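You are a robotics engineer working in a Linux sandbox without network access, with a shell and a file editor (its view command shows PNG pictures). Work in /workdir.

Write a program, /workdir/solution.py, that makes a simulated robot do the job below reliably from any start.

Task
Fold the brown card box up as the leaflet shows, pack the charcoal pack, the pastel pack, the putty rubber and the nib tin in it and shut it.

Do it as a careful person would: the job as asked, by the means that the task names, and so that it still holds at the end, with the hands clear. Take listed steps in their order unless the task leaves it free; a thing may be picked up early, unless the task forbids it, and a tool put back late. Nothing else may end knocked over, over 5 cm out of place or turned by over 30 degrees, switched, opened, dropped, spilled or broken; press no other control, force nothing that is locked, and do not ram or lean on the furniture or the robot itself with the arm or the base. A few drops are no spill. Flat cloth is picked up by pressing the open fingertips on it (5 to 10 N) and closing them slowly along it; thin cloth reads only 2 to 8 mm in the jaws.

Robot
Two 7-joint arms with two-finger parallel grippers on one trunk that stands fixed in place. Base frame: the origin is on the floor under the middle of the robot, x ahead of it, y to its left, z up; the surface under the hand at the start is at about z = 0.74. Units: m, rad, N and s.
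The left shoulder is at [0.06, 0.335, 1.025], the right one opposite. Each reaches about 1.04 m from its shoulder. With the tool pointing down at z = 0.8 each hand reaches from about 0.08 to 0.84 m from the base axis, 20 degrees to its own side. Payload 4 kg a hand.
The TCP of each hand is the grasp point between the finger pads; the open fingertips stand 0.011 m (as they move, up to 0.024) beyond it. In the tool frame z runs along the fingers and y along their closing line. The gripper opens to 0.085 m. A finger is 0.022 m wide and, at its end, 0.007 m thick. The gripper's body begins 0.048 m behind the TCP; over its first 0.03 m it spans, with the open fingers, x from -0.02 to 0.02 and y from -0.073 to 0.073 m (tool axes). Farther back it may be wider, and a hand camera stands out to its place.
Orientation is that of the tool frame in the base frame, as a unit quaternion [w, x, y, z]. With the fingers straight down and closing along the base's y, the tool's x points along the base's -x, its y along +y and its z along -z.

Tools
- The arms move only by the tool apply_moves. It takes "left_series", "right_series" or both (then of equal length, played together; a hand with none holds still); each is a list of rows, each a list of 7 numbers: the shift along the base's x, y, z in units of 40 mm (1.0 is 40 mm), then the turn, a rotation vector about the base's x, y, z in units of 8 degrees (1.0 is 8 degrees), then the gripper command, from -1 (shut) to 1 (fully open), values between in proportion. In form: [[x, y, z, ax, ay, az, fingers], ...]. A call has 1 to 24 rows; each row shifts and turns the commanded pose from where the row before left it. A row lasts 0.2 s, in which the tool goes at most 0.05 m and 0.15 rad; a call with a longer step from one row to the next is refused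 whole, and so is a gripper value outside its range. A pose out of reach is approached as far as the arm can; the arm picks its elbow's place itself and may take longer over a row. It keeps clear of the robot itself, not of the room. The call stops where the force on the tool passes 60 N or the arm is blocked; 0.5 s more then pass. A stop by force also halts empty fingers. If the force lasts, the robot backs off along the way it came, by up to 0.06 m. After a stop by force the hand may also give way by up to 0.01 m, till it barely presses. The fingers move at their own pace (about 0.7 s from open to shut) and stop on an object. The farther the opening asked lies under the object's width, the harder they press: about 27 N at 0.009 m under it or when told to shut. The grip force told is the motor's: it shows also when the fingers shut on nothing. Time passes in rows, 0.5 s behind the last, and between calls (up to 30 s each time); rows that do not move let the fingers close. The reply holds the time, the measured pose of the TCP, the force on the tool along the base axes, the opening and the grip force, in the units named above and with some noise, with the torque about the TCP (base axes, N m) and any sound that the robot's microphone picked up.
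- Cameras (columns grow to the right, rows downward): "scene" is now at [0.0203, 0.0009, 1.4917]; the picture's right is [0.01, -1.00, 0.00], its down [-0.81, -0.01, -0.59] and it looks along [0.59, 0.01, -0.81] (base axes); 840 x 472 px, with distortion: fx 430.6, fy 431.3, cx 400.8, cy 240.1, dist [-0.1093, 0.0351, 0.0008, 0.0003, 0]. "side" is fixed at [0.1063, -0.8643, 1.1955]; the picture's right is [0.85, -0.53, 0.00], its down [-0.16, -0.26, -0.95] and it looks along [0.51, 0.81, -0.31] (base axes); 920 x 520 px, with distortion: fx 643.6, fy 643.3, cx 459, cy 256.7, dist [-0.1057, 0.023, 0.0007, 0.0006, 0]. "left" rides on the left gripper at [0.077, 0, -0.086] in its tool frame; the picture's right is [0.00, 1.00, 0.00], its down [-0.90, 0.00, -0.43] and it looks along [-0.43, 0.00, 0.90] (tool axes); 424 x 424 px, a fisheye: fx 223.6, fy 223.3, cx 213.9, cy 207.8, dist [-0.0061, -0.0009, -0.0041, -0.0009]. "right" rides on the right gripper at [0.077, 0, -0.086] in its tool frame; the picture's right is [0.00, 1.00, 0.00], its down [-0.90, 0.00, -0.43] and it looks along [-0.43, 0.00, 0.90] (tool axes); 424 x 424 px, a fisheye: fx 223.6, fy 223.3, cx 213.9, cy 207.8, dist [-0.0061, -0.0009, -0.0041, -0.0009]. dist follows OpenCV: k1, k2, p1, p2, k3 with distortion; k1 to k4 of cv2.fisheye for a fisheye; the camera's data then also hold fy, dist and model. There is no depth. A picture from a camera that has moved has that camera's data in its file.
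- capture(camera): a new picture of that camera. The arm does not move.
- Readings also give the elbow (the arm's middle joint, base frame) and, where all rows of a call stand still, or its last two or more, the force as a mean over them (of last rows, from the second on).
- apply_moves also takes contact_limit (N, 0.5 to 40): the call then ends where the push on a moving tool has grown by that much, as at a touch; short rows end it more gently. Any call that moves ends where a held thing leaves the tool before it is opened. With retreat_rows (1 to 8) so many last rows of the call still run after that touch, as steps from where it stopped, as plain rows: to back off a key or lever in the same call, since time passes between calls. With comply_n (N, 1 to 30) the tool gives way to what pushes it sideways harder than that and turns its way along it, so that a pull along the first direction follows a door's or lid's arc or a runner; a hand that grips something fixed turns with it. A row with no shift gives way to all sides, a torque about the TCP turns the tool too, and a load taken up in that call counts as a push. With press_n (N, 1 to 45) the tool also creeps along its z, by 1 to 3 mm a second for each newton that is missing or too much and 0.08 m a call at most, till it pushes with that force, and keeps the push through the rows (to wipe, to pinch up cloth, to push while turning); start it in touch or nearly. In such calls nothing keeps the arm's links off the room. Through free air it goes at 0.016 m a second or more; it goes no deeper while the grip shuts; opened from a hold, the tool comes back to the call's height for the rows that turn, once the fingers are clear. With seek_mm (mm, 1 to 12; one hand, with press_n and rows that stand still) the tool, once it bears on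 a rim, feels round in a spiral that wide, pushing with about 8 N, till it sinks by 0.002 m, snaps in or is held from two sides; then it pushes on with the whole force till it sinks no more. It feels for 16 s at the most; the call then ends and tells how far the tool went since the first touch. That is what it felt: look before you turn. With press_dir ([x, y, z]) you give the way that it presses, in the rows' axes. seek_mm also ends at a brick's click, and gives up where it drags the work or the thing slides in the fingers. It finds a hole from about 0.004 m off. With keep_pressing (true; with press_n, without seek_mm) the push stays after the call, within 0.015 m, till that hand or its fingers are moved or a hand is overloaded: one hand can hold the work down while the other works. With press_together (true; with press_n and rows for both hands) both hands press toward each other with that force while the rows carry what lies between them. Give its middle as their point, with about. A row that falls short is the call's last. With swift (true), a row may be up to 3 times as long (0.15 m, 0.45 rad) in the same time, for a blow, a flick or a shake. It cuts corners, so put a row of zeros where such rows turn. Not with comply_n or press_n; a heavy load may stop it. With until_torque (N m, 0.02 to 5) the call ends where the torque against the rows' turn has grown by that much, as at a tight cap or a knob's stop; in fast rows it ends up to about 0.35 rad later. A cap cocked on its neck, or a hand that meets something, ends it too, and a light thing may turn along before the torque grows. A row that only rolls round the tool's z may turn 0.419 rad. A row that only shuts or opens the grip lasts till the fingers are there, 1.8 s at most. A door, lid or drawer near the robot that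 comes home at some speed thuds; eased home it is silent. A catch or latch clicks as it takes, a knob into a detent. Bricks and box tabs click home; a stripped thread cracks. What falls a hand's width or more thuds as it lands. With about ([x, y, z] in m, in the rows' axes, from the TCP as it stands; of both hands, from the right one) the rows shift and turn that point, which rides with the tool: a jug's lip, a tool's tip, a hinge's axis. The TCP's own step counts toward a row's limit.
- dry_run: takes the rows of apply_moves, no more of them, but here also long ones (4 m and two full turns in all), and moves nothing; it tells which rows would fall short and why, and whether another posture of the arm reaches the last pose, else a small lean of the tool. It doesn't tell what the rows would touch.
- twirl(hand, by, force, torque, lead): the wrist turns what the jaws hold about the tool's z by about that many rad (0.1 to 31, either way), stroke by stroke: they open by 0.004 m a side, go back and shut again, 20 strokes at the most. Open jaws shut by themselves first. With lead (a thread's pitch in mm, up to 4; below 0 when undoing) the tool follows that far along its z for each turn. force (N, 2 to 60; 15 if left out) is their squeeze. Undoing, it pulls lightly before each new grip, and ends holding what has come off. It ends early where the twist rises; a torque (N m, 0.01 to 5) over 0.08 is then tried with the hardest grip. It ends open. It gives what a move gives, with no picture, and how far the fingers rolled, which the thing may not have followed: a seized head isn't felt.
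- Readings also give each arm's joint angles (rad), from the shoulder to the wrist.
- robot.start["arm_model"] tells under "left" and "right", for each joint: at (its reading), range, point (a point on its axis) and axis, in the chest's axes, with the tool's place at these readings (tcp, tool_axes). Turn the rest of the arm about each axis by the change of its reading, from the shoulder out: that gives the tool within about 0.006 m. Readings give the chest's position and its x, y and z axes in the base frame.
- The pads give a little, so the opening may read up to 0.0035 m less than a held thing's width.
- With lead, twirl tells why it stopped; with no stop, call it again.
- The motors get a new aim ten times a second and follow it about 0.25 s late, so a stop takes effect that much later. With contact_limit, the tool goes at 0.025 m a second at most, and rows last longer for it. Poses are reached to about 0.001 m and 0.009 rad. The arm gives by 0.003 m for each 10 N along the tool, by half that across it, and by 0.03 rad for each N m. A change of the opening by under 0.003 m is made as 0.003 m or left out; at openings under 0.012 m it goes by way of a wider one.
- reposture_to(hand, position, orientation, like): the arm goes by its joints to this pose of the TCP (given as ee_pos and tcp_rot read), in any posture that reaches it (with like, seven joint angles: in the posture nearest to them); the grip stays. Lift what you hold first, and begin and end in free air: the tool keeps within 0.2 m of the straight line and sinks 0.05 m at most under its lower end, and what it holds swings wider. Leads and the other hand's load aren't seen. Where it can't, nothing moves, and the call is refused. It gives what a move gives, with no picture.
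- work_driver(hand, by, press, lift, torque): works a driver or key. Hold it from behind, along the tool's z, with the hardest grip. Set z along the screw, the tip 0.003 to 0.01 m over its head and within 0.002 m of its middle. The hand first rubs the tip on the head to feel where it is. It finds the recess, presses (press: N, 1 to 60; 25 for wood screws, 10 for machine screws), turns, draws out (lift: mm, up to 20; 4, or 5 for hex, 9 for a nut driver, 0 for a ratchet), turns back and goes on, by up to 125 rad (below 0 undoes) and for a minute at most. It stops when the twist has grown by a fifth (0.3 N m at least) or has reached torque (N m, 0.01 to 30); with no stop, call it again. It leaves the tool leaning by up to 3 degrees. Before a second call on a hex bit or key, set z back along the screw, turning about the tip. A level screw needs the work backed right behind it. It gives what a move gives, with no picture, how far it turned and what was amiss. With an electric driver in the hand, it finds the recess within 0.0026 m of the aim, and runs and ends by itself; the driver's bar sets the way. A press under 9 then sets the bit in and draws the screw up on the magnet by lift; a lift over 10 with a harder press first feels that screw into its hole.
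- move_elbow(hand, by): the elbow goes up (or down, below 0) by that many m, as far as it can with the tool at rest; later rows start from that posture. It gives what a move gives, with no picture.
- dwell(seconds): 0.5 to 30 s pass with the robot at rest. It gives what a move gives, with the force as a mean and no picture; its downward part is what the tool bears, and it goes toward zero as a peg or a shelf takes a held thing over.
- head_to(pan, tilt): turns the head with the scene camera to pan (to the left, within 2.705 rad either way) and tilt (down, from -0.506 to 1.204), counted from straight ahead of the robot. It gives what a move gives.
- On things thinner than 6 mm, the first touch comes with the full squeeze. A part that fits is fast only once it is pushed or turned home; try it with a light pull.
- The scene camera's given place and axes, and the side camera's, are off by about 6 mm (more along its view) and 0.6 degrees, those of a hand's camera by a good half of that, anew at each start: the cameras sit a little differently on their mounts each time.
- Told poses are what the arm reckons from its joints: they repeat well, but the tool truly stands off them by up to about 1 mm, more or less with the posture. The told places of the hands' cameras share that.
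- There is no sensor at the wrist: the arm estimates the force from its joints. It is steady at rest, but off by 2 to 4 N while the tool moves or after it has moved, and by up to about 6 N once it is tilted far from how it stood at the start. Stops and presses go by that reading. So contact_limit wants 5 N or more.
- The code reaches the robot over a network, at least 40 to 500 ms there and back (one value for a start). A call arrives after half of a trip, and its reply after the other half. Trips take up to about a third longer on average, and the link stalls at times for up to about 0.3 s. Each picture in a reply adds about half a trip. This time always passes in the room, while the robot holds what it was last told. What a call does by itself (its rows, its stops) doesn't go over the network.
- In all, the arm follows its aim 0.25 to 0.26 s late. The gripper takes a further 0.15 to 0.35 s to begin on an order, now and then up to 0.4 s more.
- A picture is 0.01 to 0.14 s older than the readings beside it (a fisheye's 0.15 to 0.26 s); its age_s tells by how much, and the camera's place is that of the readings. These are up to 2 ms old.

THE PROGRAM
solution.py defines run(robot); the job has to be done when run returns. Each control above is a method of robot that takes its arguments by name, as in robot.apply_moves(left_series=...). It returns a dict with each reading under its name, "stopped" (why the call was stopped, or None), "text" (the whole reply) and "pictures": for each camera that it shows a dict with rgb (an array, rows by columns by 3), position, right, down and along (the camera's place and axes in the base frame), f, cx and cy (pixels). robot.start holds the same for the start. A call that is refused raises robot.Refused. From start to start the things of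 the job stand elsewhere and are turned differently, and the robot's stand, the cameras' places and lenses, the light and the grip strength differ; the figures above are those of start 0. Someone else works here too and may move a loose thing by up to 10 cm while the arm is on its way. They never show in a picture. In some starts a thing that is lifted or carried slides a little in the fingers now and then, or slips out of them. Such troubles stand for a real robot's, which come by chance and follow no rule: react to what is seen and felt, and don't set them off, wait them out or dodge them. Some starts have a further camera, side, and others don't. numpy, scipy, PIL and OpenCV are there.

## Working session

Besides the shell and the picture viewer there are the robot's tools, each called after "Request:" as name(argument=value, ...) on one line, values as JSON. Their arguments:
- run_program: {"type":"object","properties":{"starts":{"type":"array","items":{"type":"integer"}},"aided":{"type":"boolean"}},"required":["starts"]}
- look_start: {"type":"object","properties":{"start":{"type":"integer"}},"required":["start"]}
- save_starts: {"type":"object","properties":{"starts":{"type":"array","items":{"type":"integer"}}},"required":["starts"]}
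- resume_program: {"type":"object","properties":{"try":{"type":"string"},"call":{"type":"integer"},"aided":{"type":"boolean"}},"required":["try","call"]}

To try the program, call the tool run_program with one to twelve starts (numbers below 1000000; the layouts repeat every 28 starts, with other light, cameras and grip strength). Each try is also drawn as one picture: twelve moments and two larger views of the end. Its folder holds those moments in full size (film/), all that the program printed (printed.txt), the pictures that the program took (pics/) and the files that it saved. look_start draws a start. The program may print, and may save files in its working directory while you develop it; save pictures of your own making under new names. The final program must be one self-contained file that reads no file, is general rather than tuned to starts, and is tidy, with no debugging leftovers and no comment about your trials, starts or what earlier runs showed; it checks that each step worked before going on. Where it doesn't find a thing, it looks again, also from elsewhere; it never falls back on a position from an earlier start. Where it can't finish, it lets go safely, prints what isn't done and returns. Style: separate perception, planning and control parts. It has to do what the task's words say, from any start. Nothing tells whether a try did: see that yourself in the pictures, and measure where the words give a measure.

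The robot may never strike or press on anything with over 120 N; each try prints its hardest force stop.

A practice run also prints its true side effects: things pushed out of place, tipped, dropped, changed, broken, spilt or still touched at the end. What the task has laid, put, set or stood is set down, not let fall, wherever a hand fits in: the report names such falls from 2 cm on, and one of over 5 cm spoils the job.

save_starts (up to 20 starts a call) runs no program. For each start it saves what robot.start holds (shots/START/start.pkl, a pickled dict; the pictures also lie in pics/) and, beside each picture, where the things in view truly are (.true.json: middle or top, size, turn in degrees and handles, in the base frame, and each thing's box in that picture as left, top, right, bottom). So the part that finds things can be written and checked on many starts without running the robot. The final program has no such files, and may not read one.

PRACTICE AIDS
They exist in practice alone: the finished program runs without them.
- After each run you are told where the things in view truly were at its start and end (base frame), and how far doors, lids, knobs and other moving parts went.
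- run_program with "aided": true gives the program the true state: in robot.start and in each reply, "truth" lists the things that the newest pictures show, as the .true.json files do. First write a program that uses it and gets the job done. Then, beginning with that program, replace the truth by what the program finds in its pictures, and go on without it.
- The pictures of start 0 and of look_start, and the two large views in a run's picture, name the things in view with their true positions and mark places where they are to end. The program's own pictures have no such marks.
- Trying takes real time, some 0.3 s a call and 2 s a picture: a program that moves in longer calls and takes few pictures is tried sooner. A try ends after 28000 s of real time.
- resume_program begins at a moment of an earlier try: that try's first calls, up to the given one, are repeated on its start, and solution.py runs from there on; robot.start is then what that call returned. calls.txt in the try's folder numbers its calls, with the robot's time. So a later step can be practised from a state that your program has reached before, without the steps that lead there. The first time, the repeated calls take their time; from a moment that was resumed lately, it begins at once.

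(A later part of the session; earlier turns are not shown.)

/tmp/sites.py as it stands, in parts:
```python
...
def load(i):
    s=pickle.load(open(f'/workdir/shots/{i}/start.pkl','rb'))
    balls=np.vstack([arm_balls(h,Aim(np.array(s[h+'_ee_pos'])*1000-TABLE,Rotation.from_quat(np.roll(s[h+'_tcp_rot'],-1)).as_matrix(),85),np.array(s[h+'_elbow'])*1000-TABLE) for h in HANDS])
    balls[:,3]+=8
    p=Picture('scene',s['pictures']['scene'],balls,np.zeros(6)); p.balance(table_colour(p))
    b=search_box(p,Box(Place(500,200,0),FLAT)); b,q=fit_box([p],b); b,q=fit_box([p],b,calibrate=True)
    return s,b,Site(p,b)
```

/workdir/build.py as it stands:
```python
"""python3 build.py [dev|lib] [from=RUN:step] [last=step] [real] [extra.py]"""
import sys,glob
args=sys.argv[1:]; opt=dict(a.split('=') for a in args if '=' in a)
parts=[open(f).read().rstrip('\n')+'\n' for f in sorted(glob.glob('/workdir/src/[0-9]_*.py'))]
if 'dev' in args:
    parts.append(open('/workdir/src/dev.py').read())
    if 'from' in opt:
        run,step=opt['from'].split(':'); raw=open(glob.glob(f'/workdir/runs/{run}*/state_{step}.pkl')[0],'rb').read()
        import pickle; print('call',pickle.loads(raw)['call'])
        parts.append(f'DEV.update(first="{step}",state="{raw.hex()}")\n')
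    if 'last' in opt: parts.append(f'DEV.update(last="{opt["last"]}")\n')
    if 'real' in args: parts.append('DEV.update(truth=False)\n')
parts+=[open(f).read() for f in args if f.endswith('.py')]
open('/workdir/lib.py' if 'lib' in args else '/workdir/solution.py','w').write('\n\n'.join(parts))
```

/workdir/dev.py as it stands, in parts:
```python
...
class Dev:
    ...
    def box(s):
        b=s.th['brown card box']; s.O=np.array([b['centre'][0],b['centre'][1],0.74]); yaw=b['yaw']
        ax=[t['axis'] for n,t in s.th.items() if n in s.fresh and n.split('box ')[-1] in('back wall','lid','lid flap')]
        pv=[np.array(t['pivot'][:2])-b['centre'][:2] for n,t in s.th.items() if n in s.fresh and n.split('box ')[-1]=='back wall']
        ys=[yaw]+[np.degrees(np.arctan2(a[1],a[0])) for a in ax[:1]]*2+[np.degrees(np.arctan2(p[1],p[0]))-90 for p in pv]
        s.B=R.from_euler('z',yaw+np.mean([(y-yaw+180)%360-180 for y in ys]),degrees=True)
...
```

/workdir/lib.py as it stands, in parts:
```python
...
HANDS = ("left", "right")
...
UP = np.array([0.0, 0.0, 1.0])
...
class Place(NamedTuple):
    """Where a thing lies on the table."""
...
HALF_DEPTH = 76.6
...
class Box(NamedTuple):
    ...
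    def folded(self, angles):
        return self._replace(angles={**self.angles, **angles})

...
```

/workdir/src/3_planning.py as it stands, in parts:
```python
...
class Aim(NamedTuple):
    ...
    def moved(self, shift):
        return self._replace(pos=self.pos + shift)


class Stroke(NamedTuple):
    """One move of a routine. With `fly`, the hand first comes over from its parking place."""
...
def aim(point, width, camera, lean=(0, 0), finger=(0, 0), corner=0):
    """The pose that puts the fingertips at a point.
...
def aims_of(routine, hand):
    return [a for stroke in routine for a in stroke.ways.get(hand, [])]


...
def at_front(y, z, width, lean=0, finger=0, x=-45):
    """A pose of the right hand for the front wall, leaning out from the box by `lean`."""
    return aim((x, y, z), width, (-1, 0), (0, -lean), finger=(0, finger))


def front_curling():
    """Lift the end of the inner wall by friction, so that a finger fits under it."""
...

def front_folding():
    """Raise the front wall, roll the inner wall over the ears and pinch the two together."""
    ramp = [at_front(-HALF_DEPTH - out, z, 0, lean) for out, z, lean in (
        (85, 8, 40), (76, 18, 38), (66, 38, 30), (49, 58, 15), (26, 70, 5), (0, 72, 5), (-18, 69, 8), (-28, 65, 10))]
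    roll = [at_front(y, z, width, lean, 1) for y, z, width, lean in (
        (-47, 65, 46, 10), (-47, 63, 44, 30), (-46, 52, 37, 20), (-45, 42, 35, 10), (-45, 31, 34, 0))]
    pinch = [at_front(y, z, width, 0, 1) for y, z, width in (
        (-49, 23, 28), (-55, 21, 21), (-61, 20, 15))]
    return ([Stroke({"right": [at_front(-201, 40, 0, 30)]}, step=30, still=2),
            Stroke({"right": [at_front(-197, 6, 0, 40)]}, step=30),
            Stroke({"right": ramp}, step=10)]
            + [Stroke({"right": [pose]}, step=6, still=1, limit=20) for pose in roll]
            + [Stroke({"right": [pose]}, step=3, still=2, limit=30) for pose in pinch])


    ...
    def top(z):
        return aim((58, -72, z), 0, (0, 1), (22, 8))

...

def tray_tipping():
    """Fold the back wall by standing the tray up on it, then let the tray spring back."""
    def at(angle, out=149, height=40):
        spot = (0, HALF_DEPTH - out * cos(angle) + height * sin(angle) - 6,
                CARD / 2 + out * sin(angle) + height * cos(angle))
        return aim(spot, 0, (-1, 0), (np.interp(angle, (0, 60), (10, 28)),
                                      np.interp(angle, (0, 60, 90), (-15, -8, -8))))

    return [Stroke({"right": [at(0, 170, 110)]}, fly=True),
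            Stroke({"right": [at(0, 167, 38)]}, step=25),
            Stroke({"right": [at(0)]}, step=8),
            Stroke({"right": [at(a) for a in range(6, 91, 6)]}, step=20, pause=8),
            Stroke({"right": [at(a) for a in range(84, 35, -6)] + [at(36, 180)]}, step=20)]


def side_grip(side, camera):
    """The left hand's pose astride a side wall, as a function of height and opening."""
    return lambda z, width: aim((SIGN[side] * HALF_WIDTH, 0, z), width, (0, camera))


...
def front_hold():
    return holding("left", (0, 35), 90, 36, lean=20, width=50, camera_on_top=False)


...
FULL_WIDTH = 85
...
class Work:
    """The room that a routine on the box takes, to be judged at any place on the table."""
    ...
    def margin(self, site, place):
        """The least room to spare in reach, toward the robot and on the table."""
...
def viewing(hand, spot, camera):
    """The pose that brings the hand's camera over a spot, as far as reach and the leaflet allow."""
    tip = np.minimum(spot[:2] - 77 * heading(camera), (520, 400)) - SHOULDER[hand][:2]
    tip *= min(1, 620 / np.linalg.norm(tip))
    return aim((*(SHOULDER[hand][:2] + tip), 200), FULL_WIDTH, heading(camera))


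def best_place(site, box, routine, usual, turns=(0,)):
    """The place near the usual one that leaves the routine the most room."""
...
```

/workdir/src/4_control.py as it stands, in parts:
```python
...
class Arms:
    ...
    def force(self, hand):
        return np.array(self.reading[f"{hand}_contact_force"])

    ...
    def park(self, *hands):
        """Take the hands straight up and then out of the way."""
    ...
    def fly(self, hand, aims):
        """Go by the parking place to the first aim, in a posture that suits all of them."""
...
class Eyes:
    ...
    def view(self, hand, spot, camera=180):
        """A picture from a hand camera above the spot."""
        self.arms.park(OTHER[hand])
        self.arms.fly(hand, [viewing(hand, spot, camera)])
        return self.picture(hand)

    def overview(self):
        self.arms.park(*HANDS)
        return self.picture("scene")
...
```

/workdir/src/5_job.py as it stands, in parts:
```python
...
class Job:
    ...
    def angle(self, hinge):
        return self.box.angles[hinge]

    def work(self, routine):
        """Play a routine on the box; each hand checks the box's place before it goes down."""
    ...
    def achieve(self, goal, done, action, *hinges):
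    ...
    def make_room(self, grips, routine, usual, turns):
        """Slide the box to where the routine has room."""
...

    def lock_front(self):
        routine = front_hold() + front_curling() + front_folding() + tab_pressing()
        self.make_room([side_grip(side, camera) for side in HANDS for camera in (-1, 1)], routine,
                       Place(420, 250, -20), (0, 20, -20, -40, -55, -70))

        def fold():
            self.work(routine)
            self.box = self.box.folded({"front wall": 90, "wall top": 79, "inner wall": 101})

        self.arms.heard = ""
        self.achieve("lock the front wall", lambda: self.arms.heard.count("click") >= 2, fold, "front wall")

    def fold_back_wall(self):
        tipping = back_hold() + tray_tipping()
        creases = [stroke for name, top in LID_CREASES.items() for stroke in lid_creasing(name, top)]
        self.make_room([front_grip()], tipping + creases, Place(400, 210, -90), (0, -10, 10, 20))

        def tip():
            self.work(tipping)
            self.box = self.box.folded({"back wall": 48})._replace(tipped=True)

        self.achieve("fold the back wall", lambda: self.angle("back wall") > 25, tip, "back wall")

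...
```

Request:
resume_program(try="032_start9", call=182, aided=true)

```text
start 9: the program ran to its end; ended at 568 s after 43 calls; force stops 0; side effects: none; picture: runs/039_start9/film.png
truly, at the start (base frame, m): brown card box middle [0.384, 0.215, 0.741], turned -66.0 degrees; charcoal pack middle [0.555, 0.027, 0.757], turned -18.0 degrees; brown card box inside top [0.386, 0.216, 0.743], turned -66.0 degrees; pastel pack middle [0.529, -0.038, 0.757], turned -21.0 degrees; putty rubber middle [0.503, -0.103, 0.756], turned -23.0 degrees; nib tin middle [0.477, -0.168, 0.757], turned -22.0 degrees; goods board middle [0.515, -0.073, 0.744], turned -22.0 degrees; brown card box back wall middle [0.476, 0.256, 0.741], turned to -0.0 degrees (shut 90.0, open 0.0); brown card box right back ear middle [0.522, 0.151, 0.741], turned to 0.0 degrees (shut 90.0, open 0.0); brown card box lid middle [0.563, 0.294, 0.741], turned to 0.0 degrees (shut 90.0, open 0.0); brown card box right lid wing middle [0.608, 0.2, 0.741], turned to 0.0 degrees (shut 90.0, open 0.0); brown card box right side middle [0.431, 0.11, 0.741], turned to 0.0 degrees (shut 90.0, open 0.0); brown card box left back ear middle [0.429, 0.361, 0.741], turned to 0.0 degrees (shut 90.0, open 0.0); brown card box left lid wing middle [0.523, 0.392, 0.741], turned to 0.0 degrees (shut 90.0, open 0.0); brown card box left side middle [0.337, 0.321, 0.741], turned to 0.0 degrees (shut 90.0, open 0.0); brown card box lid flap middle [0.645, 0.331, 0.741], turned to 0.0 degrees (shut 90.0, open 0.0)
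truly, at the end (base frame, m): brown card box middle [0.372, 0.251, 0.742], turned -1.0 degrees; charcoal pack middle [0.555, 0.027, 0.757], turned -18.0 degrees; brown card box inside top [0.372, 0.253, 0.743], turned -1.0 degrees; pastel pack middle [0.529, -0.038, 0.757], turned -21.0 degrees; putty rubber middle [0.503, -0.103, 0.756], turned -23.0 degrees; nib tin middle [0.477, -0.168, 0.757], turned -22.0 degrees; brown card box right back ear middle [0.438, 0.322, 0.765], turned to 94.0 degrees (shut 90.0, open 0.0); brown card box lid middle [0.374, 0.447, 0.741], turned to 0.1 degrees (shut 90.0, open 0.0); brown card box back wall middle [0.373, 0.352, 0.742], turned to -0.1 degrees (shut 90.0, open 0.0); brown card box left back ear middle [0.307, 0.323, 0.765], turned to 93.7 degrees (shut 90.0, open 0.0); brown card box right lid wing middle [0.479, 0.449, 0.742], turned to 0.0 degrees (shut 90.0, open 0.0); brown card box lid flap middle [0.375, 0.537, 0.742], turned to 0.0 degrees (shut 90.0, open 0.0); brown card box left lid wing middle [0.269, 0.451, 0.742], turned to 0.4 degrees (shut 90.0, open 0.0); brown card box right side middle [0.464, 0.25, 0.765], turned to 88.9 degrees (shut 90.0, open 0.0); brown card box left side middle [0.28, 0.252, 0.765], turned to 88.9 degrees (shut 90.0, open 0.0); brown card box wall top middle [0.371, 0.178, 0.789], turned to 84.7 degrees (shut 90.0, open 0.0)
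truly, parts that move: brown card box back wall turns from 90 (shut) to 0 (open) degrees: -0 at the start, -0.9 to -0 on the way, -0.1 at the end; brown card box right back ear turns from 90 (shut) to 0 (open) degrees: 0 at the start, 0 to 94 on the way, 94 at the end; brown card box lid turns from 90 (shut) to 0 (open) degrees: 0 at the start, 0 to 0.1 on the way, 0.1 at the end; brown card box right lid wing turns from 90 (shut) to 0 (open) degrees: 0 at the start, 0 to 0 on the way, 0 at the end; brown card box right side turns from 90 (shut) to 0 (open) degrees: 0 at the start, 0 to 88.9 on the way, 88.9 at the end; brown card box left back ear turns from 90 (shut) to 0 (open) degrees: 0 at the start, 0 to 93.7 on the way, 93.7 at the end; brown card box left lid wing turns from 90 (shut) to 0 (open) degrees: 0 at the start, 0 to 0.4 on the way, 0.4 at the end; brown card box left side turns from 90 (shut) to 0 (open) degrees: 0 at the start, 0 to 88.9 on the way, 88.9 at the end
   27  r [-44.5 -62.1  48.8] w38 F[0.1 0.9 4.1] IW=78 
   28  r [-44.8 -61.8  41.1] w35 F[0.7 0.4 4.8] FW=91 IW=97 
   29  r [-44.4 -61.8  33.5] w35 F[-0.1  1.4  3.6] IW=113 
   30  r [-45.  -62.6  25.7] w28 F[-0.6 -0.1  3.8] IW=127 LFE=90 RFE=90 
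   31  r [-44.8 -65.   24.5] w24 F[-1.5 -0.9  5. ] WT=21 
   32  r [-45.  -67.6  24.1] w19 F[-2.   1.2  4.8] WT=31 
   ! 33 stopped in row 3 (left hand): the held thing left the tool; the commanded pose is now the measured one 
   34  l [ 57.3 -71.9  74.8] w0 F[ 0.4  1.6 -0.9] WT=34 
   35  l [ 57.9 -72.4  54.7] w0 F[-3.6  3.1 28.6] WT=38 IW=124 
   36  l [ 58.1 -71.1  53.8] w0 F[-3.   4.6 26.2] r [-45.1 -72.1  22.7] w10 F[-0.1 -1.   2.1] WT=55 IW=122 
   37  l [ 58.  -70.6  53.3] w0 F[-1.7  6.5 24.1] r [-44.7 -72.2  21.3] w9 F[-1.3 -5.6 14.6] WT=61 IW=119 LS=88 RS=88 
   ! 38  click, click
   38  l [ 58.3 -70.   50.8] w0 F[-3.7  6.7 30.2] r [-44.3 -72.2  19. ] w10 F[-1.3 -4.7 11.6] WT=82 IW=99 
   39  l [ 58.2 -71.2  50.8] w0 F[-3.5  4.9 29.9] r [-45.3 -72.3  18.3] w24 F[0.2 0.2 0.1] WT=84 IW=96 
   40  l [ 58.3 -71.2  50.7] w0 F[-3.3  4.7 29.5] r [-45.1 -72.6  79.2] w24 F[ 0.2  0.1 -1.2]  
   41  l [ 57.6 -72.   75.3] w0 F[-1.1  0.1 -2.3]  
DONE 41 162
```

```bash
cd /workdir
cat /tmp/t1.py; echo ------; cat /tmp/t2.py; echo -----; cat /tmp/sites.py
```

```text
import sys; sys.path.insert(0,'/workdir')
from lib import *
import pickle,json,time,mont
ims=[]
for i in range(28):
    s=pickle.load(open(f'shots/{i}/start.pkl','rb'))
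    balls=np.vstack([arm_balls(h,Aim(np.array(s[h+'_ee_pos'])*1000-TABLE,Rotation.from_quat(np.roll(s[h+'_tcp_rot'],-1)).as_matrix(),85),np.array(s[h+'_elbow'])*1000-TABLE) for h in HANDS])
    balls[:,3]+=8
    t=time.time()
    p=Picture('scene',s['pictures']['scene'],balls,np.zeros(6)); g=table_colour(p); p.balance(g)
    b=search_box(p,Box(Place(500,200,0),FLAT)); t1=time.time()-t
    b2,q=fit_box([p],b); b3,q3=fit_box([p],b2,calibrate=True); t2=time.time()-t
    site=Site(p,b2)
    tr=[x for x in json.load(open(f'shots/{i}/pics/000_scene.true.json'))['things'] if x['name']=='brown card box'][0]
    print(i,g.round(),np.round(b.place),np.round(b2.place,1),round(q,2),round(q3,2),tr['centre'],tr['yaw'],site.front,round(t1,1),round(t2,1))
    im=np.clip(p.sample(p.rgb,GRID),0,255).astype(np.uint8)
    im[site.distances[0]<0,0]=255; im[site.distances[1]<0,1]=0; im[~p.shows(GRID)]//=3
    im[int((site.front-60)/4)]=(0,255,0)
    ims.append(im[::-1,::-1,::-1].copy())
mont.mont(ims,h=200,cols=7)
------
from sites import *
import time
np.set_printoptions(suppress=True,precision=0)
for i in range(28):
    s,b,site=load(i); t=time.time()
    st=side_stances(site,b,HANDS); side,hand,hold,opt=st[0]
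    w=creasing(hand,f'{side} side',150,**opt)
    m0=Work(b,hold+w).margin(site,b.place); t0=time.time()-t
    b1=b.folded({'left side':85,'right side':85})
    r1=sum([side_work(sd)[0]+creasing(sd,f'{sd} side',150,-SIGN[sd])+ear_folding(sd,(1,-1)) for sd in HANDS],[])
    A1=best_place(site,b.folded({f'{side} side':85}),r1,Place(455,205,-90),(0,-10,10,20)); m1=Work(b.folded({f'{side} side':85}),r1).margin(site,A1)
    b2=b1.folded({f'{a} {e} ear':93 for a in HANDS for e in('front','back')})
    r2=front_hold()+front_curling()+front_folding()
    A2=best_place(site,b2,r2,Place(420,250,-20),(0,20,-20,-40,-55,-70)); m2=Work(b2,r2).margin(site,A2)
    b3=b2.folded({'front wall':90,'wall top':80,'inner wall':100})
    r3=back_hold()+tray_tipping()+lid_creasing('lid flap',112)+lid_creasing('left lid wing',156)+lid_creasing('right lid wing',156)
    B=best_place(site,b3,r3,Place(400,210,-90),(0,-10,10,20)); m3=Work(b3,r3).margin(site,B)
    b4=b3.folded({'back wall':48,'lid flap':64,'left lid wing':93,'right lid wing':93})
    r4=shutting(48)+lid_pressing()+sum([setting_down(g,30) for g in GOODS.values()],[])
    C=best_place(site,b4,r4,Place(410,180,0),(0,-10,10)); m4=Work(b4,r4).margin(site,C)
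    print(i,site.front,np.array(b.place),side[0],hand[0],list(opt.values()),round(m0),'|',*[f'{np.array(p)} {m:.0f}' for p,m in((A1,m1),(A2,m2),(B,m3),(C,m4))],round(t0,1),round(time.time()-t,1))
-----
import sys; sys.path.insert(0,'/workdir')
from lib import *
import pickle
def load(i):
    s=pickle.load(open(f'/workdir/shots/{i}/start.pkl','rb'))
    balls=np.vstack([arm_balls(h,Aim(np.array(s[h+'_ee_pos'])*1000-TABLE,Rotation.from_quat(np.roll(s[h+'_tcp_rot'],-1)).as_matrix(),85),np.array(s[h+'_elbow'])*1000-TABLE) for h in HANDS])
    balls[:,3]+=8
    p=Picture('scene',s['pictures']['scene'],balls,np.zeros(6)); p.balance(table_colour(p))
    b=search_box(p,Box(Place(500,200,0),FLAT)); b,q=fit_box([p],b); b,q=fit_box([p],b,calibrate=True)
    return s,b,Site(p,b)
```

```bash
cd /workdir && python3 - <<'EOF'
s=open('src/3_planning.py').read()
a=s.index('def front_folding'); b=s.index('def tray_tipping')
s=s[:a]+'''def front_raising():
    """Run the shut fingers under the curled wall to raise it, then hook a finger behind it."""
    ramp = [at_front(-HALF_DEPTH - out, z, 0, lean) for out, z, lean in (
        (85, 8, 40), (76, 18, 38), (66, 38, 30), (49, 58, 15), (26, 70, 5), (0, 72, 5), (-18, 69, 8), (-28, 65, 10))]
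    return [Stroke({"right": [at_front(-201, 40, 0, 30)]}, step=30, still=2),
            Stroke({"right": [at_front(-197, 6, 0, 40)]}, step=30),
            Stroke({"right": ramp}, step=10),
            Stroke({"right": [at_front(-47, 65, 46, 10, 1)]}, step=6, still=2),
            Stroke({"right": [at_front(-47, 63, 44, 30, 1)]}, step=8)]


def front_catching():
    """The same for a wall that has been rolled over before and has sprung back."""
    lift = [at_front(y, z, FULL_WIDTH, 48, -1) for y, z in ((-135, 14), (-103, 18), (-92, 27), (-78, 36))]
    return [Stroke({"right": [lift[0].moved((0, -20, 70))]}, fly=True),
            Stroke({"right": lift[:1]}, step=20),
            Stroke({"right": lift[1:]}, step=8),
            Stroke({"right": [at_front(-78, 36, 42, 38, -1)]}, step=6, still=2)]


def front_rolling():
    """Roll the inner wall down over the ears; the left hand then leaves the floor for the wall's top."""
    roll = [at_front(y, z, width, lean, 1) for y, z, width, lean in (
        (-46, 52, 37, 20), (-45, 42, 35, 10), (-45, 31, 34, 0))]
    pinch = [at_front(y, z, width, 0, 1) for y, z, width in ((-49, 23, 28), (-55, 21, 21), (-61, 20, 15))]
    rise = aims_of(front_hold(), "left")[0].moved(UP * -20)
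    return [Stroke({"right": roll}, step=5, still=1, limit=20),
            Stroke({"right": pinch}, step=2, still=2, limit=30),
            Stroke({"left": [rise, on_wall_top(90).moved((0, 70, 0)), on_wall_top(60)]}, step=25),
            Stroke({"left": [on_wall_top(44)]}, step=5, still=1, limit=40),
            Stroke({"right": [at_front(-70, 17, 6, 0, 1)]}, step=3, still=2, limit=30)]


def on_wall_top(z):
    return aim((58, -72, z), 0, (0, 1), (22, 8))


def tab_pressing(depth):
    """Press on the pinched wall, toward the slots, while the pinching fingers stroke it down."""
    return [Stroke({"right": [at_front(-70, 12 - depth, 6, 0, 1)], "left": [on_wall_top(40 - depth)]},
                   step=2, still=3, limit=55)]


def front_leaving():
    return [Stroke({"right": [at_front(-73, 18, 24)]}, still=2, limit=20),
            Stroke({"right": [at_front(-73, 18, 70), at_front(-73, 90, 70)]}, step=25),
            Stroke({"left": [on_wall_top(90)]}, step=20)]


'''+s[b:]
open('src/3_planning.py','w').write(s)
s=open('src/5_job.py').read()
a=s.index('    def lock_front'); b=s.index('    def fold_back_wall')
s=s[:a]+'''    def lock_front(self):
        routine = front_hold() + front_curling() + front_raising() + front_rolling()
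        self.make_room([side_grip(side, camera) for side in HANDS for camera in (-1, 1)], routine,
                       Place(420, 250, -10), (0, 10, 20, -15, -30))

        def fold():
            sprung = self.angle("inner wall") > 50 and self.angle("front wall") > 30
            self.work(front_hold() + front_catching() + front_rolling() if sprung else routine)
            self.box = self.box.folded({"front wall": 90, "wall top": 84, "inner wall": 96})
            self.arms.heard = ""
            for depth in (0, 2, 4, 6, 8):
                if self.arms.heard.count("click") < 2 and self.arms.force("left")[2] < 48:
                    self.work(tab_pressing(depth))
            self.work(front_leaving())

        self.achieve("lock the front wall", lambda: self.angle("front wall") > 82, fold, "front wall", "inner wall")

'''+s[b:]
open('src/5_job.py','w').write(s)
EOF
python3 build.py lib; cat > /tmp/t2.py <<'EOF'
from sites import *
import time
np.set_printoptions(suppress=True,precision=0)
for i in range(28):
    s,b,site=load(i); t=time.time()
    b1=b.folded({'left side':85,'right side':85})
    b2=b1.folded({f'{a} {e} ear':93 for a in HANDS for e in('front','back')})
    r2=front_hold()+front_curling()+front_raising()+front_rolling()
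    A2=best_place(site,b2,r2,Place(420,250,-10),(0,10,20,-15,-30)); m2=Work(b2,r2).margin(site,A2)
    print(i,site.front,np.array(A2),round(m2),round(Work(b2,front_catching()).margin(site,A2)),end=' | ')
EOF
cd /tmp && python3 t2.py
```

```text
0 274.0 [420 250 -10] 39 63 | 1 270.0 [420 250 -10] 39 67 | 2 322.0 [420 230   0] 26 26 | 3 222.0 [400 250 -10] 23 23 | 4 258.0 [420 250 -10] 39 77 | 5 222.0 [380 290   0] 25 31 | 6 226.0 [400 290   0] 25 25 | 7 214.0 [380 210  10] 27 27 | 8 210.0 [420 250 -10] 39 77 | 9 218.0 [400 260 -10] 30 32 | 10 266.0 [430 270 -25] 26 46 | 11 314.0 [430 250 -10] 26 26 | 12 274.0 [430 270 -25] 26 61 | 13 262.0 [420 250 -10] 39 68 | 14 222.0 [400 260 -10] 25 53 | 15 266.0 [410 240   0] 30 30 | 16 222.0 [380 230  10] 25 25 | 17 322.0 [430 250 -10] 25 25 | 18 270.0 [420 250 -10] 39 67 | 19 218.0 [400 280  10] 25 30 | 20 226.0 [420 280 -25] 25 45 | 21 270.0 [420 250 -10] 39 66 | 22 226.0 [380 220  10] 28 28 | 23 266.0 [420 250 -10] 39 71 | 24 266.0 [420 270 -10] 32 32 | 25 218.0 [400 290  10] 28 29 | 26 262.0 [430 270 -25] 26 47 | 27 278.0 [420 250 -10] 39 59 | 
```

```bash
cd /workdir && python3 build.py dev from=032_start9:lock_front
```

```text
call 165
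```

Request:
resume_program(try="032_start9", call=182, aided=true)

```text
start 9: the program ran to its end; ended at 757 s after 111 calls; force stops 1, the hardest at 64 N; side effects: none; picture: runs/040_start9/film.png
truly, at the start (base frame, m): brown card box middle [0.384, 0.215, 0.741], turned -66.0 degrees; charcoal pack middle [0.555, 0.027, 0.757], turned -18.0 degrees; brown card box inside top [0.386, 0.216, 0.743], turned -66.0 degrees; pastel pack middle [0.529, -0.038, 0.757], turned -21.0 degrees; putty rubber middle [0.503, -0.103, 0.756], turned -23.0 degrees; nib tin middle [0.477, -0.168, 0.757], turned -22.0 degrees; goods board middle [0.515, -0.073, 0.744], turned -22.0 degrees; brown card box back wall middle [0.476, 0.256, 0.741], turned to -0.0 degrees (shut 90.0, open 0.0); brown card box right back ear middle [0.522, 0.151, 0.741], turned to 0.0 degrees (shut 90.0, open 0.0); brown card box lid middle [0.563, 0.294, 0.741], turned to 0.0 degrees (shut 90.0, open 0.0); brown card box right lid wing middle [0.608, 0.2, 0.741], turned to 0.0 degrees (shut 90.0, open 0.0); brown card box right side middle [0.431, 0.11, 0.741], turned to 0.0 degrees (shut 90.0, open 0.0); brown card box left back ear middle [0.429, 0.361, 0.741], turned to 0.0 degrees (shut 90.0, open 0.0); brown card box left lid wing middle [0.523, 0.392, 0.741], turned to 0.0 degrees (shut 90.0, open 0.0); brown card box left side middle [0.337, 0.321, 0.741], turned to 0.0 degrees (shut 90.0, open 0.0); brown card box lid flap middle [0.645, 0.331, 0.741], turned to 0.0 degrees (shut 90.0, open 0.0)
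truly, at the end (base frame, m): brown card box middle [0.365, 0.224, 0.787], turned -80.0 degrees; charcoal pack middle [0.555, 0.027, 0.757], turned -18.0 degrees; brown card box inside top [0.367, 0.225, 0.787], turned -80.0 degrees; pastel pack middle [0.529, -0.038, 0.757], turned -21.0 degrees; putty rubber middle [0.503, -0.103, 0.756], turned -23.0 degrees; nib tin middle [0.477, -0.168, 0.757], turned -22.0 degrees; brown card box left side middle [0.362, 0.317, 0.806], turned to 88.9 degrees (shut 90.0, open 0.0); brown card box left front ear middle [0.31, 0.278, 0.85], turned to 89.6 degrees (shut 90.0, open 0.0); brown card box wall top middle [0.334, 0.219, 0.869], turned to 82.9 degrees (shut 90.0, open 0.0); brown card box inner wall middle [0.324, 0.217, 0.849], turned to 96.1 degrees (shut 90.0, open 0.0); brown card box left back ear middle [0.424, 0.301, 0.764], turned to 92.9 degrees (shut 90.0, open 0.0); brown card box front wall middle [0.318, 0.216, 0.852], turned to 89.4 degrees (shut 90.0, open 0.0); brown card box left lid wing middle [0.527, 0.36, 0.742], turned to 0.4 degrees (shut 90.0, open 0.0); brown card box right front ear middle [0.332, 0.155, 0.85], turned to 89.6 degrees (shut 90.0, open 0.0); brown card box back wall middle [0.449, 0.239, 0.742], turned to 36.6 degrees (shut 90.0, open 0.0); brown card box lid middle [0.542, 0.256, 0.742], turned to -0.0 degrees (shut 90.0, open 0.0)
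truly, parts that move: brown card box back wall turns from 90 (shut) to 0 (open) degrees: -0 at the start, -0.9 to 90.7 on the way, 36.6 at the end; brown card box right back ear turns from 90 (shut) to 0 (open) degrees: 0 at the start, 0 to 94 on the way, 93 at the end; brown card box lid turns from 90 (shut) to 0 (open) degrees: 0 at the start, 0 to 0.3 on the way, -0 at the end; brown card box right lid wing turns from 90 (shut) to 0 (open) degrees: 0 at the start, 0 to 0 on the way, 0 at the end; brown card box right side turns from 90 (shut) to 0 (open) degrees: 0 at the start, 0 to 89.7 on the way, 88.9 at the end; brown card box left back ear turns from 90 (shut) to 0 (open) degrees: 0 at the start, 0 to 93.9 on the way, 92.9 at the end; brown card box left lid wing turns from 90 (shut) to 0 (open) degrees: 0 at the start, 0 to 0.4 on the way, 0.4 at the end; brown card box left side turns from 90 (shut) to 0 (open) degrees: 0 at the start, 0 to 88.9 on the way, 88.9 at the end
Trying to fold the lid flap in: stopped in row 15 (right hand): the arm was blocked (hand on the other arm); the commanded pose is now the measured one.
Trying to fold the lid flap in: the right hand is 43 mm off its aim and feels 57 N.
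Not done: stopped in row 2 (left hand): the force on the tool passed its limit at 64 N (the readings are from after the stop) (hand on the other arm); the commanded pose is now the measured one.
```

```bash
cd /workdir && cut -c1-170 runs/040_start9/log.txt | sed -n '12,200p'
```

```text
look 22 [399.4 259.9 -10.1]  err [ 1.1  1.9 -0.4] {} 
== lock the front wall 22
   25 fly l [  0.2  34.8 110.5] w50 F[-1.2  1.5 -0.9]  [-1.   0.8 -1.1  2.   0.5  0.9 -1.8]
glance 27 [399.4 259.9 -10.1]  err [ 0.1 -1.7 -0.5] {} 
   28  l [-0.7 34.2 11.8] w50 F[-1.2  0.3  1. ]  
   29 press l [ 0.4 35.1  6.5] w53 F[-4.  -0.4 36.2]  
   31 fly r [  -0.6 -156.1  114.5] w61 F[-0.4  0.2 -0.5]  [ 0.3  0.9 -1.1  1.5  0.9  1.1  1.3]
glance 33 [399.4 259.8 -10.1]  err [ 0.9  2.2 -0.4] {} 
   34  r [   0.3 -155.6   13.6] w61 F[-0.1  0.4 -0.5]  
   35  r [  -0.  -142.7    4.9] w64 F[ -1.8 -15.1   8.8]  
   36  r [   0.2 -109.5   49.4] w62 F[-1.3 -5.2  5.4] WT=15 IW=62 
   37  r [   0.5 -172.4   47.8] w61 F[-1.2 -0.1 -0.1] WT=3 IW=28 
   38  r [ -44.8 -200.7   40. ] w0 F[-1.   0.6 -0.9]  
   39  r [ -44.2 -197.     5.9] w0 F[ 0.2  1.3 -0.5]  
   40  r [-44.5 -48.6  65.6] w0 F[-0.6 -1.8  1.8] FW=91 WT=15 IW=57 
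   41  r [-44.6 -68.4  63.8] w47 F[-0.1  0.9  2.7] IW=58 
   42  r [-44.7 -64.6  54.5] w44 F[-1.4  2.7  4. ] IW=60 
   43  r [-43.9 -61.   32.3] w34 F[ 0.1 -0.2  3.7] IW=116 RFE=92 
   44  r [-44.1 -67.4  25.2] w19 F[-0.7 -0.   7.7] WT=30 IW=126 LFE=90 RFE=90 
   ! 45 stopped in row 2 (left hand): the held thing left the tool; the commanded pose is now the measured one 
   46  l [ 57.5 -72.4  59.2] w0 F[ 0.3  1.2 -0.1] WT=36 IW=124 
   47  l [ 59.1 -72.2  54.9] w0 F[-2.5  3.  23.5]  
   48  l [ 59.2 -71.3  53.7] w0 F[-2.   3.7 21. ] r [-43.8 -72.1  22.9] w10 F[-0.8 -1.7  2. ] WT=55 IW=122 
   49  l [ 59.5 -70.6  52.9] w0 F[-3.5  5.6 28. ] r [-43.6 -72.5  22.2] w9 F[-0.8 -4.   9.4] WT=61 IW=118 LS=88 RS=88 
   ! 50  click, click
   50  l [ 59.4 -70.1  51.1] w0 F[-3.5  5.3 30. ] r [-43.5 -72.3  19.7] w10 F[-0.8 -3.9  9. ] WT=82 IW=99 
   51  l [ 59.4 -70.9  50.9] w0 F[-3.5  4.4 29.8] r [-44.3 -72.7  21.4] w24 F[-1.   0.  -0.6] IW=96 
   52  l [ 59.5 -71.2  50.8] w0 F[-3.   3.9 29.2] r [-44.6 -72.3  94.2] w70 F[-0.1 -0.2 -1.3] WT=84 IW=95 
   53  l [ 58.3 -72.2  90.1] w0 F[ 0.3  0.9 -1.3]  
look 59 [400.1 259.4 -10.6]  err [ 0.4  1.  -0.7] {'FW': (89, 88), 'IW': (94, 96)} 
# fold_back_wall 59
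== slide the box 59
   62 fly l [ -0.4 -73.6 109.8] w50 F[-1.   0.7  0.6]  [-0.4  0.8 -1.3  2.   0.9  1.  -1.1]
glance 64 [400.  259.4 -10.4]  err [ 0.4  0.2 -0.8] {} 
   65  l [  1.4 -72.7  22.2] w50 F[-1.4  1.9 -0.8]  
   66  l [ -0.3 -73.5  22.3] w10 F[-1.6  0.9 -1. ]  
   68  l [-111.1  -73.5   22.9] w10 F[ 0.6 -0.6 -0.9]  
   69  l [-111.1  -73.8   21.5] w10 F[-1.1  0.4 -0.1]  
   70  l [-111.1  -73.8   22.5] w32 F[-1.   0.5 -0.1]  
   71  l [-110.9  -73.8   90.4] w32 F[-1.2  0.6 -1.3]  
look 76 [349.4 221.  -79.6]  err [ 0.8  0.3 -0.4] {} 
== fold the back wall 76
   79 fly l [ -0.  105.6 109.7] w30 F[-1.4 -0.8  0.4]  [-0.4  1.1 -1.1  1.4  0.5  1.6 -0.9]
glance 81 [349.5 221.  -79.6]  err [-0.7  0.1 -0.3] {} 
   82  l [  0.7 105.4  11.6] w30 F[-0.7  0.   1. ]  
   83 press l [  0.  105.6   8.5] w31 F[-1.6 -2.  25.7]  
   85 fly r [ -0.8 -98.8 111.8] w0 F[-1.2 -1.3 -1.2]  [ 0.7  0.9 -1.   1.6  1.2  1.  -0.4]
glance 87 [349.4 220.9 -79.6]  err [-0.7 -0.9 -0.2] {} 
   88  r [ -0.5 -96.4  39.7] w0 F[-1.4 -0.3 -0.6]  
   89  r [ -1.  -86.3  42.4] w0 F[  0.9 -11.7   2.5]  
   91  r [ -1.2 110.1 161.6] w0 F[ 1.4 -3.8 12.8] BW=91 
   92  r [ -0.3 -51.4 140. ] w0 F[-0.9 -0.6 -1.2] WT=83 BW=37 
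look 98 [350.  221.4 -79.9] tipped err [ 0.5  0.9 -0.4] {'BW': (37, 36)} 
# fold_lid_flaps 98
== fold the lid flap in 98
   ! 100 stopped in row 15 (right hand): the arm was blocked (hand on the other arm); the commanded pose is now the measured one 
   100 fly l [-15.8 109.2 184.2] w84 F[-5.1 -0.5 -4.3] r [ 90.  144.  193.5] w50 F[2.6 0.8 1.8]  [ 0.3  0.9 -1.1  1.3  1.   1.1 -0.5]
look 106 [350.  221.4 -79.9] tipped err [-0.3  1.1 -0.5] {'LF': (0, 4)} 
   108 fly l [-24.2 174.1 171.2] w85 F[-26.6   8.7 -51.1] r [ 13.4 164.7 154.4] w50 F[24.7 -8.9 50.2]  [ 0.3  0.9 -1.   1.5  1.3  0.6 -0.8]
   ! 109 stopped in row 2 (left hand): the force on the tool passed its limit at 64 N (the readings are from after the stop) (hand on the other arm); the commanded pose i
```

View /workdir/runs/040_start9/film.png

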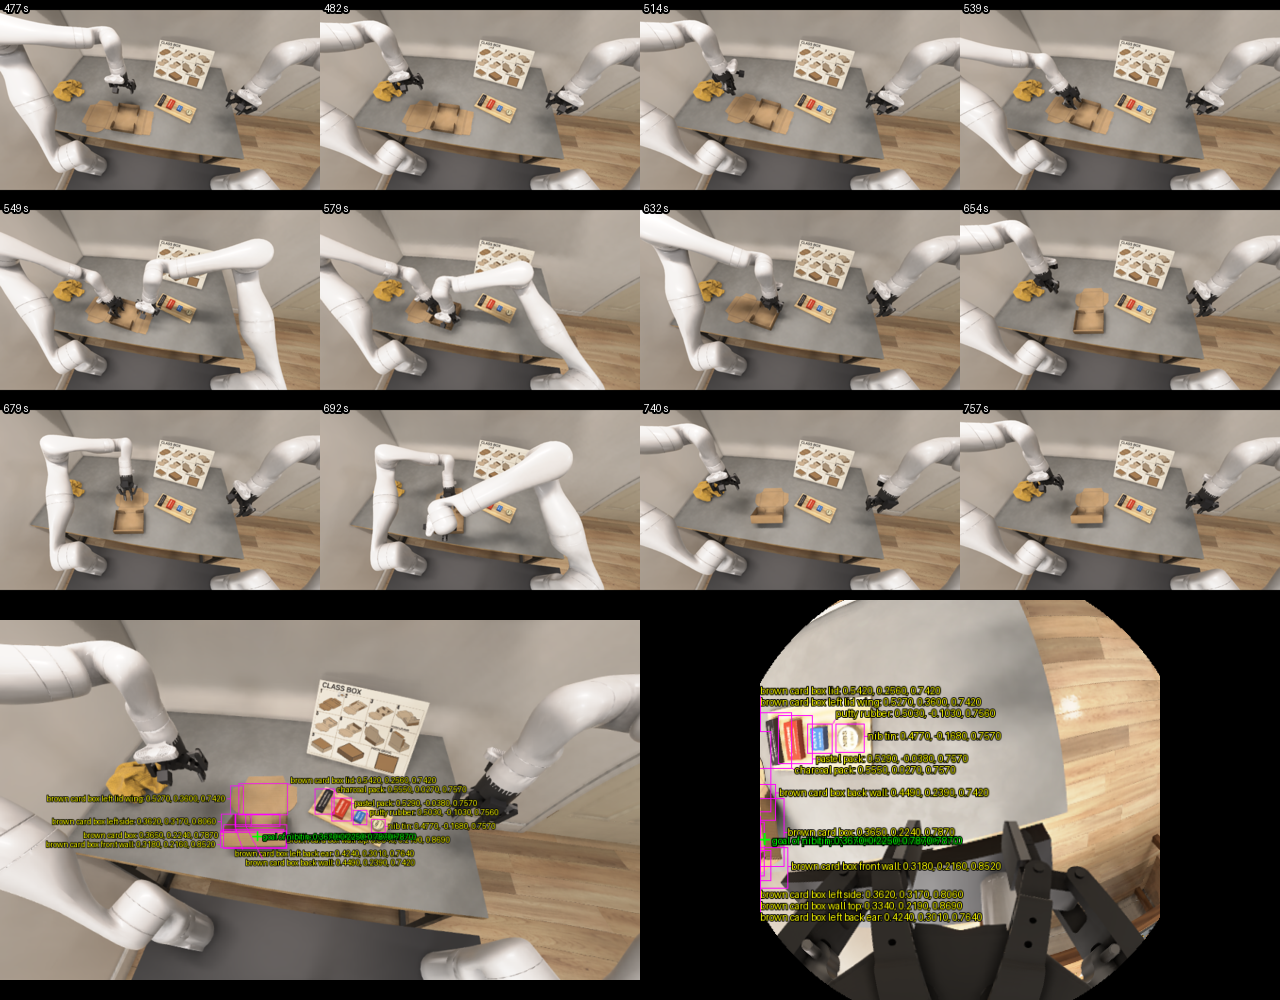

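```bash
cd /workdir && python3 - <<'EOF'
s=open('src/4_control.py').read()
s=s.replace('''        self.arms.fly(hand, [viewing(hand, spot, camera)])
        return self.picture(hand)
''','''        self.arms.fly(hand, [viewing(hand, spot, camera)])
        picture = self.picture(hand)
        self.arms.park(hand)
        return picture
''')
open('src/4_control.py','w').write(s)
EOF
python3 build.py dev from=040_start9:fold_lid_flaps
```

```text
call 98
```

Request:
resume_program(try="040_start9", call=280, aided=true)

```text
start 9: the program ran to its end; ended at 1122 s after 172 calls; force stops 0; side effects: cb nibs was dropped, not set down; nib tin was let fall 6 cm into its place; picture: runs/041_start9/film.png
truly, at the start (base frame, m): brown card box middle [0.384, 0.215, 0.741], turned -66.0 degrees; charcoal pack middle [0.555, 0.027, 0.757], turned -18.0 degrees; brown card box inside top [0.386, 0.216, 0.743], turned -66.0 degrees; pastel pack middle [0.529, -0.038, 0.757], turned -21.0 degrees; putty rubber middle [0.503, -0.103, 0.756], turned -23.0 degrees; nib tin middle [0.477, -0.168, 0.757], turned -22.0 degrees; goods board middle [0.515, -0.073, 0.744], turned -22.0 degrees; brown card box back wall middle [0.476, 0.256, 0.741], turned to -0.0 degrees (shut 90.0, open 0.0); brown card box right back ear middle [0.522, 0.151, 0.741], turned to 0.0 degrees (shut 90.0, open 0.0); brown card box lid middle [0.563, 0.294, 0.741], turned to 0.0 degrees (shut 90.0, open 0.0); brown card box right lid wing middle [0.608, 0.2, 0.741], turned to 0.0 degrees (shut 90.0, open 0.0); brown card box right side middle [0.431, 0.11, 0.741], turned to 0.0 degrees (shut 90.0, open 0.0); brown card box left back ear middle [0.429, 0.361, 0.741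], turned to 0.0 degrees (shut 90.0, open 0.0); brown card box left lid wing middle [0.523, 0.392, 0.741], turned to 0.0 degrees (shut 90.0, open 0.0); brown card box left side middle [0.337, 0.321, 0.741], turned to 0.0 degrees (shut 90.0, open 0.0); brown card box lid flap middle [0.645, 0.331, 0.741], turned to 0.0 degrees (shut 90.0, open 0.0)
truly, at the end (base frame, m): brown card box middle [0.494, 0.23, 0.741], turned 0.0 degrees; charcoal pack middle [0.469, 0.2, 0.752], turned 1.0 degrees; brown card box inside top [0.494, 0.232, 0.743], turned 0.0 degrees; pastel pack middle [0.457, 0.254, 0.752], turned 0.0 degrees; putty rubber middle [0.547, 0.204, 0.751], turned 0.0 degrees; nib tin middle [0.52, 0.28, 0.752], turned -1.0 degrees; brown card box lid flap middle [0.495, 0.455, 0.874], turned to 64.5 degrees (shut 90.0, open 0.0); brown card box left lid wing middle [0.409, 0.394, 0.829], turned to 94.0 degrees (shut 90.0, open 0.0); brown card box lid middle [0.494, 0.402, 0.813], turned to -0.8 degrees (shut 90.0, open 0.0); brown card box right lid wing middle [0.579, 0.393, 0.829], turned to 97.0 degrees (shut 90.0, open 0.0); brown card box left back ear middle [0.429, 0.302, 0.765], turned to 92.9 degrees (shut 90.0, open 0.0); brown card box back wall middle [0.494, 0.326, 0.756], turned to 37.3 degrees (shut 90.0, open 0.0); brown card box left side middle [0.402, 0.23, 0.765], turned to 88.9 degrees (shut 90.0, open 0.0); brown card box right back ear middle [0.56, 0.302, 0.765], turned to 92.9 degrees (shut 90.0, open 0.0); brown card box wall top middle [0.494, 0.157, 0.789], turned to 80.9 degrees (shut 90.0, open 0.0); brown card box left front ear middle [0.431, 0.157, 0.766], turned to 89.6 degrees (shut 90.0, open 0.0)
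truly, parts that move: brown card box back wall turns from 90 (shut) to 0 (open) degrees: -0 at the start, -0.9 to 90.7 on the way, 37.3 at the end; brown card box right back ear turns from 90 (shut) to 0 (open) degrees: 0 at the start, 0 to 94 on the way, 92.9 at the end; brown card box lid turns from 90 (shut) to 0 (open) degrees: 0 at the start, -0.8 to 0.3 on the way, -0.8 at the end; brown card box right lid wing turns from 90 (shut) to 0 (open) degrees: 0 at the start, 0 to 163.5 on the way, 97 at the end; brown card box right side turns from 90 (shut) to 0 (open) degrees: 0 at the start, 0 to 89.7 on the way, 88.9 at the end; brown card box left back ear turns from 90 (shut) to 0 (open) degrees: 0 at the start, 0 to 93.9 on the way, 92.9 at the end; brown card box left lid wing turns from 90 (shut) to 0 (open) degrees: 0 at the start, 0 to 158.3 on the way, 94 at the end; brown card box left side turns from 90 (shut) to 0 (open) degrees: 0 at the start, 0 to 88.9 on the way, 88.9 at the end
Not done: the right hand is 29 mm off its aim and feels 1 N.
```

```bash
cd /workdir && cut -c1-170 runs/041_start9/log.txt | grep -v "^glance"
```

```text
look 7 [350.  221.4 -79.9] tipped err [ 0.3  0.7 -0.4] {} FW=89 WT=83 IW=96 BW=37 LS=89 LBE=93 LFE=90 RFE=90
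# fold_lid_flaps 7
== fold the lid flap in 7
   9 fly r [  9.9 159.7 110.2] w50 F[-1.4 -0.1  0.8] RS=89 RBE=93 [ 0.4  1.  -0.9  1.4  1.2  0.8 -0.7]
   12  r [  9.7 160.   11.7] w50 F[-1.  -0.6 -0.1]  
   13 press r [  9.3 159.8   9.2] w53 F[ 5.1 -5.7 30.3]  
   15 fly l [-10.  291.9 112.5] w40 F[-0.7 -0.6 -0.5]  [-0.3  1.1 -1.   1.   0.8  1.5 -2.3]
   18  l [ -9.4 292.4  12.8] w40 F[-1.1 -0.9 -0.2]  
   19  l [ -9.6 282.2   5. ] w44 F[ 2.2 19.1 -0.9] LF=3 
   20  l [ -9.6 270.4  31.5] w42 F[-1.4 11.   3.9] LF=47 
   21  l [ -9.4 292.3   5.4] w40 F[-0.5 -0.7 -0.5] LF=20 
   23  l [-10.7 237.4  28.1] w41 F[-0.4  3.8 -0.1] LF=111 
   24  l [ -9.4 276.3  78.8] w40 F[-1.8 -1.6 -0.7] LF=65 
look 32 [350.  222.2 -80. ] tipped err [-0.1  0.6 -0.4] {'LF': (65, 58)} 
== fold the left lid wing in 32
   34 fly r [ 29.9 195.4 110.1] w60 F[-1.7  0.1 -0.5]  [ 0.3  1.2 -1.1  0.9  0.7  1.1  0.7]
   37  r [ 29.8 195.4  12.5] w60 F[-1.8  0.4  0.6]  
   38 press r [ 29.7 196.8   9.3] w64 F[ 3.1 -4.7 29.8]  
   40 fly l [-114.   199.   112.5] w40 F[-1.4 -1.4 -0.4]  [-0.8  0.9 -1.2  1.7  0.8  1.1  2.4]
   43  l [-115.   199.9   12.9] w40 F[-1.6 -2.3  0.3]  
   44  l [-103.9  200.8    3.1] w42 F[-16.6  -1.2   5.1]  
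   45  l [-93.3 200.5  29.1] w41 F[-15.6  -1.    2.3] LLW=43 
   46  l [-114.9  199.7    4.8] w40 F[-0.4 -2.1  0.6] LLW=17 
   48  l [-43.9 200.7  21.7] w40 F[-5.7 -1.3  4.4] LLW=158 
   49  l [-82.7 199.1  77.4] w40 F[-0.8 -0.6 -0.8] LLW=94 
look 57 [350.  222.2 -80. ] tipped err [ 0.3  0.6 -0.4] {'LLW': (94, 94)} 
== fold the right lid wing in 57
   59 fly l [ -9.6 195.  110.2] w60 F[-0.8  0.   1.2]  [-0.8  0.9 -1.1  1.7  0.5  0.8  1. ]
   62  l [ -9.7 195.2  11.2] w60 F[ 0.  -1.5  1.9]  
   63 press l [ -9.7 195.6   7.4] w64 F[-3.1 -4.7 34.7]  
   65 fly r [113.6 200.3 112. ] w40 F[-0.8  0.  -1.1]  [ 0.5  1.2 -1.   0.7  0.8  1.5  2.3]
   68  r [113.8 200.4  11.8] w40 F[-0.9 -0.4 -0.9]  
   69  r [103.6 202.1   3.9] w42 F[14.6 -5.7  9. ]  
   70  r [ 94.4 202.2  28.5] w42 F[13.1 -3.7  5.5] RLW=39 
   71  r [114.4 200.1   4.5] w40 F[-1.5 -0.4  3.1] RLW=15 
   73  r [ 44.1 201.5  20.5] w40 F[2.6 0.5 3.4] RLW=164 
   74  r [ 81.2 199.8  77.7] w40 F[-0.5 -1.   0.5] RLW=97 
look 82 [350.4 222.2 -80. ] tipped err [-0.3  0.4 -0.4] {'RLW': (97, 97)} 
# right_tray 82
== set the tray upright 82
   84 fly l [  0.4  21.1 178.3] w50 F[-0.3 -0.7 -0.4]  [-0.8  1.  -1.2  1.7  0.2  1.4  0.8]
   87  l [ -0.  -31.3 107.1] w50 F[-0.7  0.2  1.5]  
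   88  l [  0.4 -30.9 107.2] w10 F[-1.  -1.5  0.4] IW=98 
   89  l [ -0.4 -72.6  23.7] w10 F[-2.6  1.9  6.6]  
   91  l [ 89.5 126.4  23.1] w10 F[-2.3 -3.2  1. ]  
   92  l [ 89.1 126.4  22.8] w10 F[-1.9 -3.5  3. ]  
   93  l [ 88.9 126.3  22.7] w33 F[-2.1 -1.5  0.7] WT=81 
   94  l [ 88.9 126.5  90.6] w33 F[-1.5 -0.3 -1.7]  
look 100 [494.1 230.   -0.1]  err [ 1.  -0.1 -0.5] {'BW': (37, 37)} 
# pack 100
   107 fly r [  60.9 -202.7  112.9] w50 F[-0.1 -0.  -0.3]  [ 0.2  1.1 -1.   1.1  0.9  1.4  1.7]
   109  r [  60.4 -202.4   46.2] w50 F[-0.8 -0.3  1.9]  
   110  r [  60.6 -202.6   17.7] w50 F[-0.9  0.5  1.3]  
   111  r [  60.7 -202.6   15.3] w30 F[-0.9  0.5  1.5]  
   112  r [  61.5 -202.3   76.3] w30 F[-0.4  0.1  1.2]  
   113  r [-25.7 -25.   75.2] w30 F[-0.2  0.5  1.1]  
   114  r [-25.9 -24.7  25.7] w30 F[-1.5  0.9  1.3]  
   116  r [-25.8 -25.3  10.4] w30 F[-0.4  0.3  0.9]  
   117  r [-25.9 -25.2  11.4] w38 F[-0.5  0.4  0.9]  
   118  r [-26.6 -24.6  91.5] w38 F[-1.1  0.1  0.6]  
   126 fly r [  36.1 -267.   113.6] w62 F[-0.4  0.7  0.9]  [ 0.1  1.  -1.1  1.3  0.9  1.3  1.6]
   128  r [  35.4 -267.3   46.8] w62 F[ 0.2 -1.   1.4]  
   129  r [  35.3 -267.8   18.3] w62 F[-0.5 -0.3  1.8]  
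   130  r [  35.4 -267.7   14.5] w42 F[-0.5 -0.4  2.3]  
   131  r [  35.7 -267.4   74.9] w42 F[-0.4 -0.1 -0.1]  
   132  r [-35.8  24.7  74.5] w42 F[ 0.9 -1.2  0.4]  
   133  r [-36.7  25.8  25.5] w42 F[1.  0.  0.5]  
   135  r [-37.   24.9   9.7] w42 F[1.1 0.6 1.7]  
   136  r [-37.   24.9  11.1] w50 F[1.  0.4 1.7]  
   137  r [-36.   24.8  91.6] w50 F[-0.5 -0.  -0.3]  
   145 fly r [   9.6 -332.8  112.7] w53 F[ 0.2 -0.3  1.1]  [-0.1  0.9 -1.1  1.6  0.9  1.2  1.6]
   147  r [   9.3 -332.2   46.1] w53 F[-0.5  0.7  2.7]  
   148  r [   9.1 -332.2   18. ] w53 F[-0.3  0.5  1.5]  
   149  r [   8.9 -332.5   14.7] w30 F[-0.6  0.4  1.4]  
   150  r [   9.4 -333.3   74.9] w30 F[-0.2 -0.  -0.2]  
   151  r [ 52.7 -25.   74.8] w30 F[-0.6  0.1  0.5]  
   152  r [ 52.8 -24.4  24.7] w30 F[ 0.1 -0.2  0.1]  
   154  r [ 52.6 -24.9  10.1] w30 F[-0.5  0.1  0.5]  
   155  r [ 52.7 -24.4  11. ] w40 F[-0.6  0.6 -0.5]  
   156  r [ 52.3 -25.2  90.3] w40 F[ 0.  -0.9 -0.7]  
   164 fly r [ -16.4 -397.4  114. ] w64 F[-0.5 -0.1  0.4]  [-0.3  0.9 -1.2  1.7  0.9  1.2  1.6]
   166  r [ -16.4 -398.3   47. ] w64 F[-0.   1.   0.3]  
   167  r [ -16.5 -398.2   18.9] w64 F[-0.4  1.   1. ]  
   168  r [ -16.5 -398.1   15. ] w42 F[-0.3  0.9  1. ]  
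   169  r [ -16.2 -397.8   75.5] w42 F[-0.2  0.7  1.4]  
   170  r [28.1  0.2 75.1] w42 F[ 0.3 -0.1  0.4]  
```

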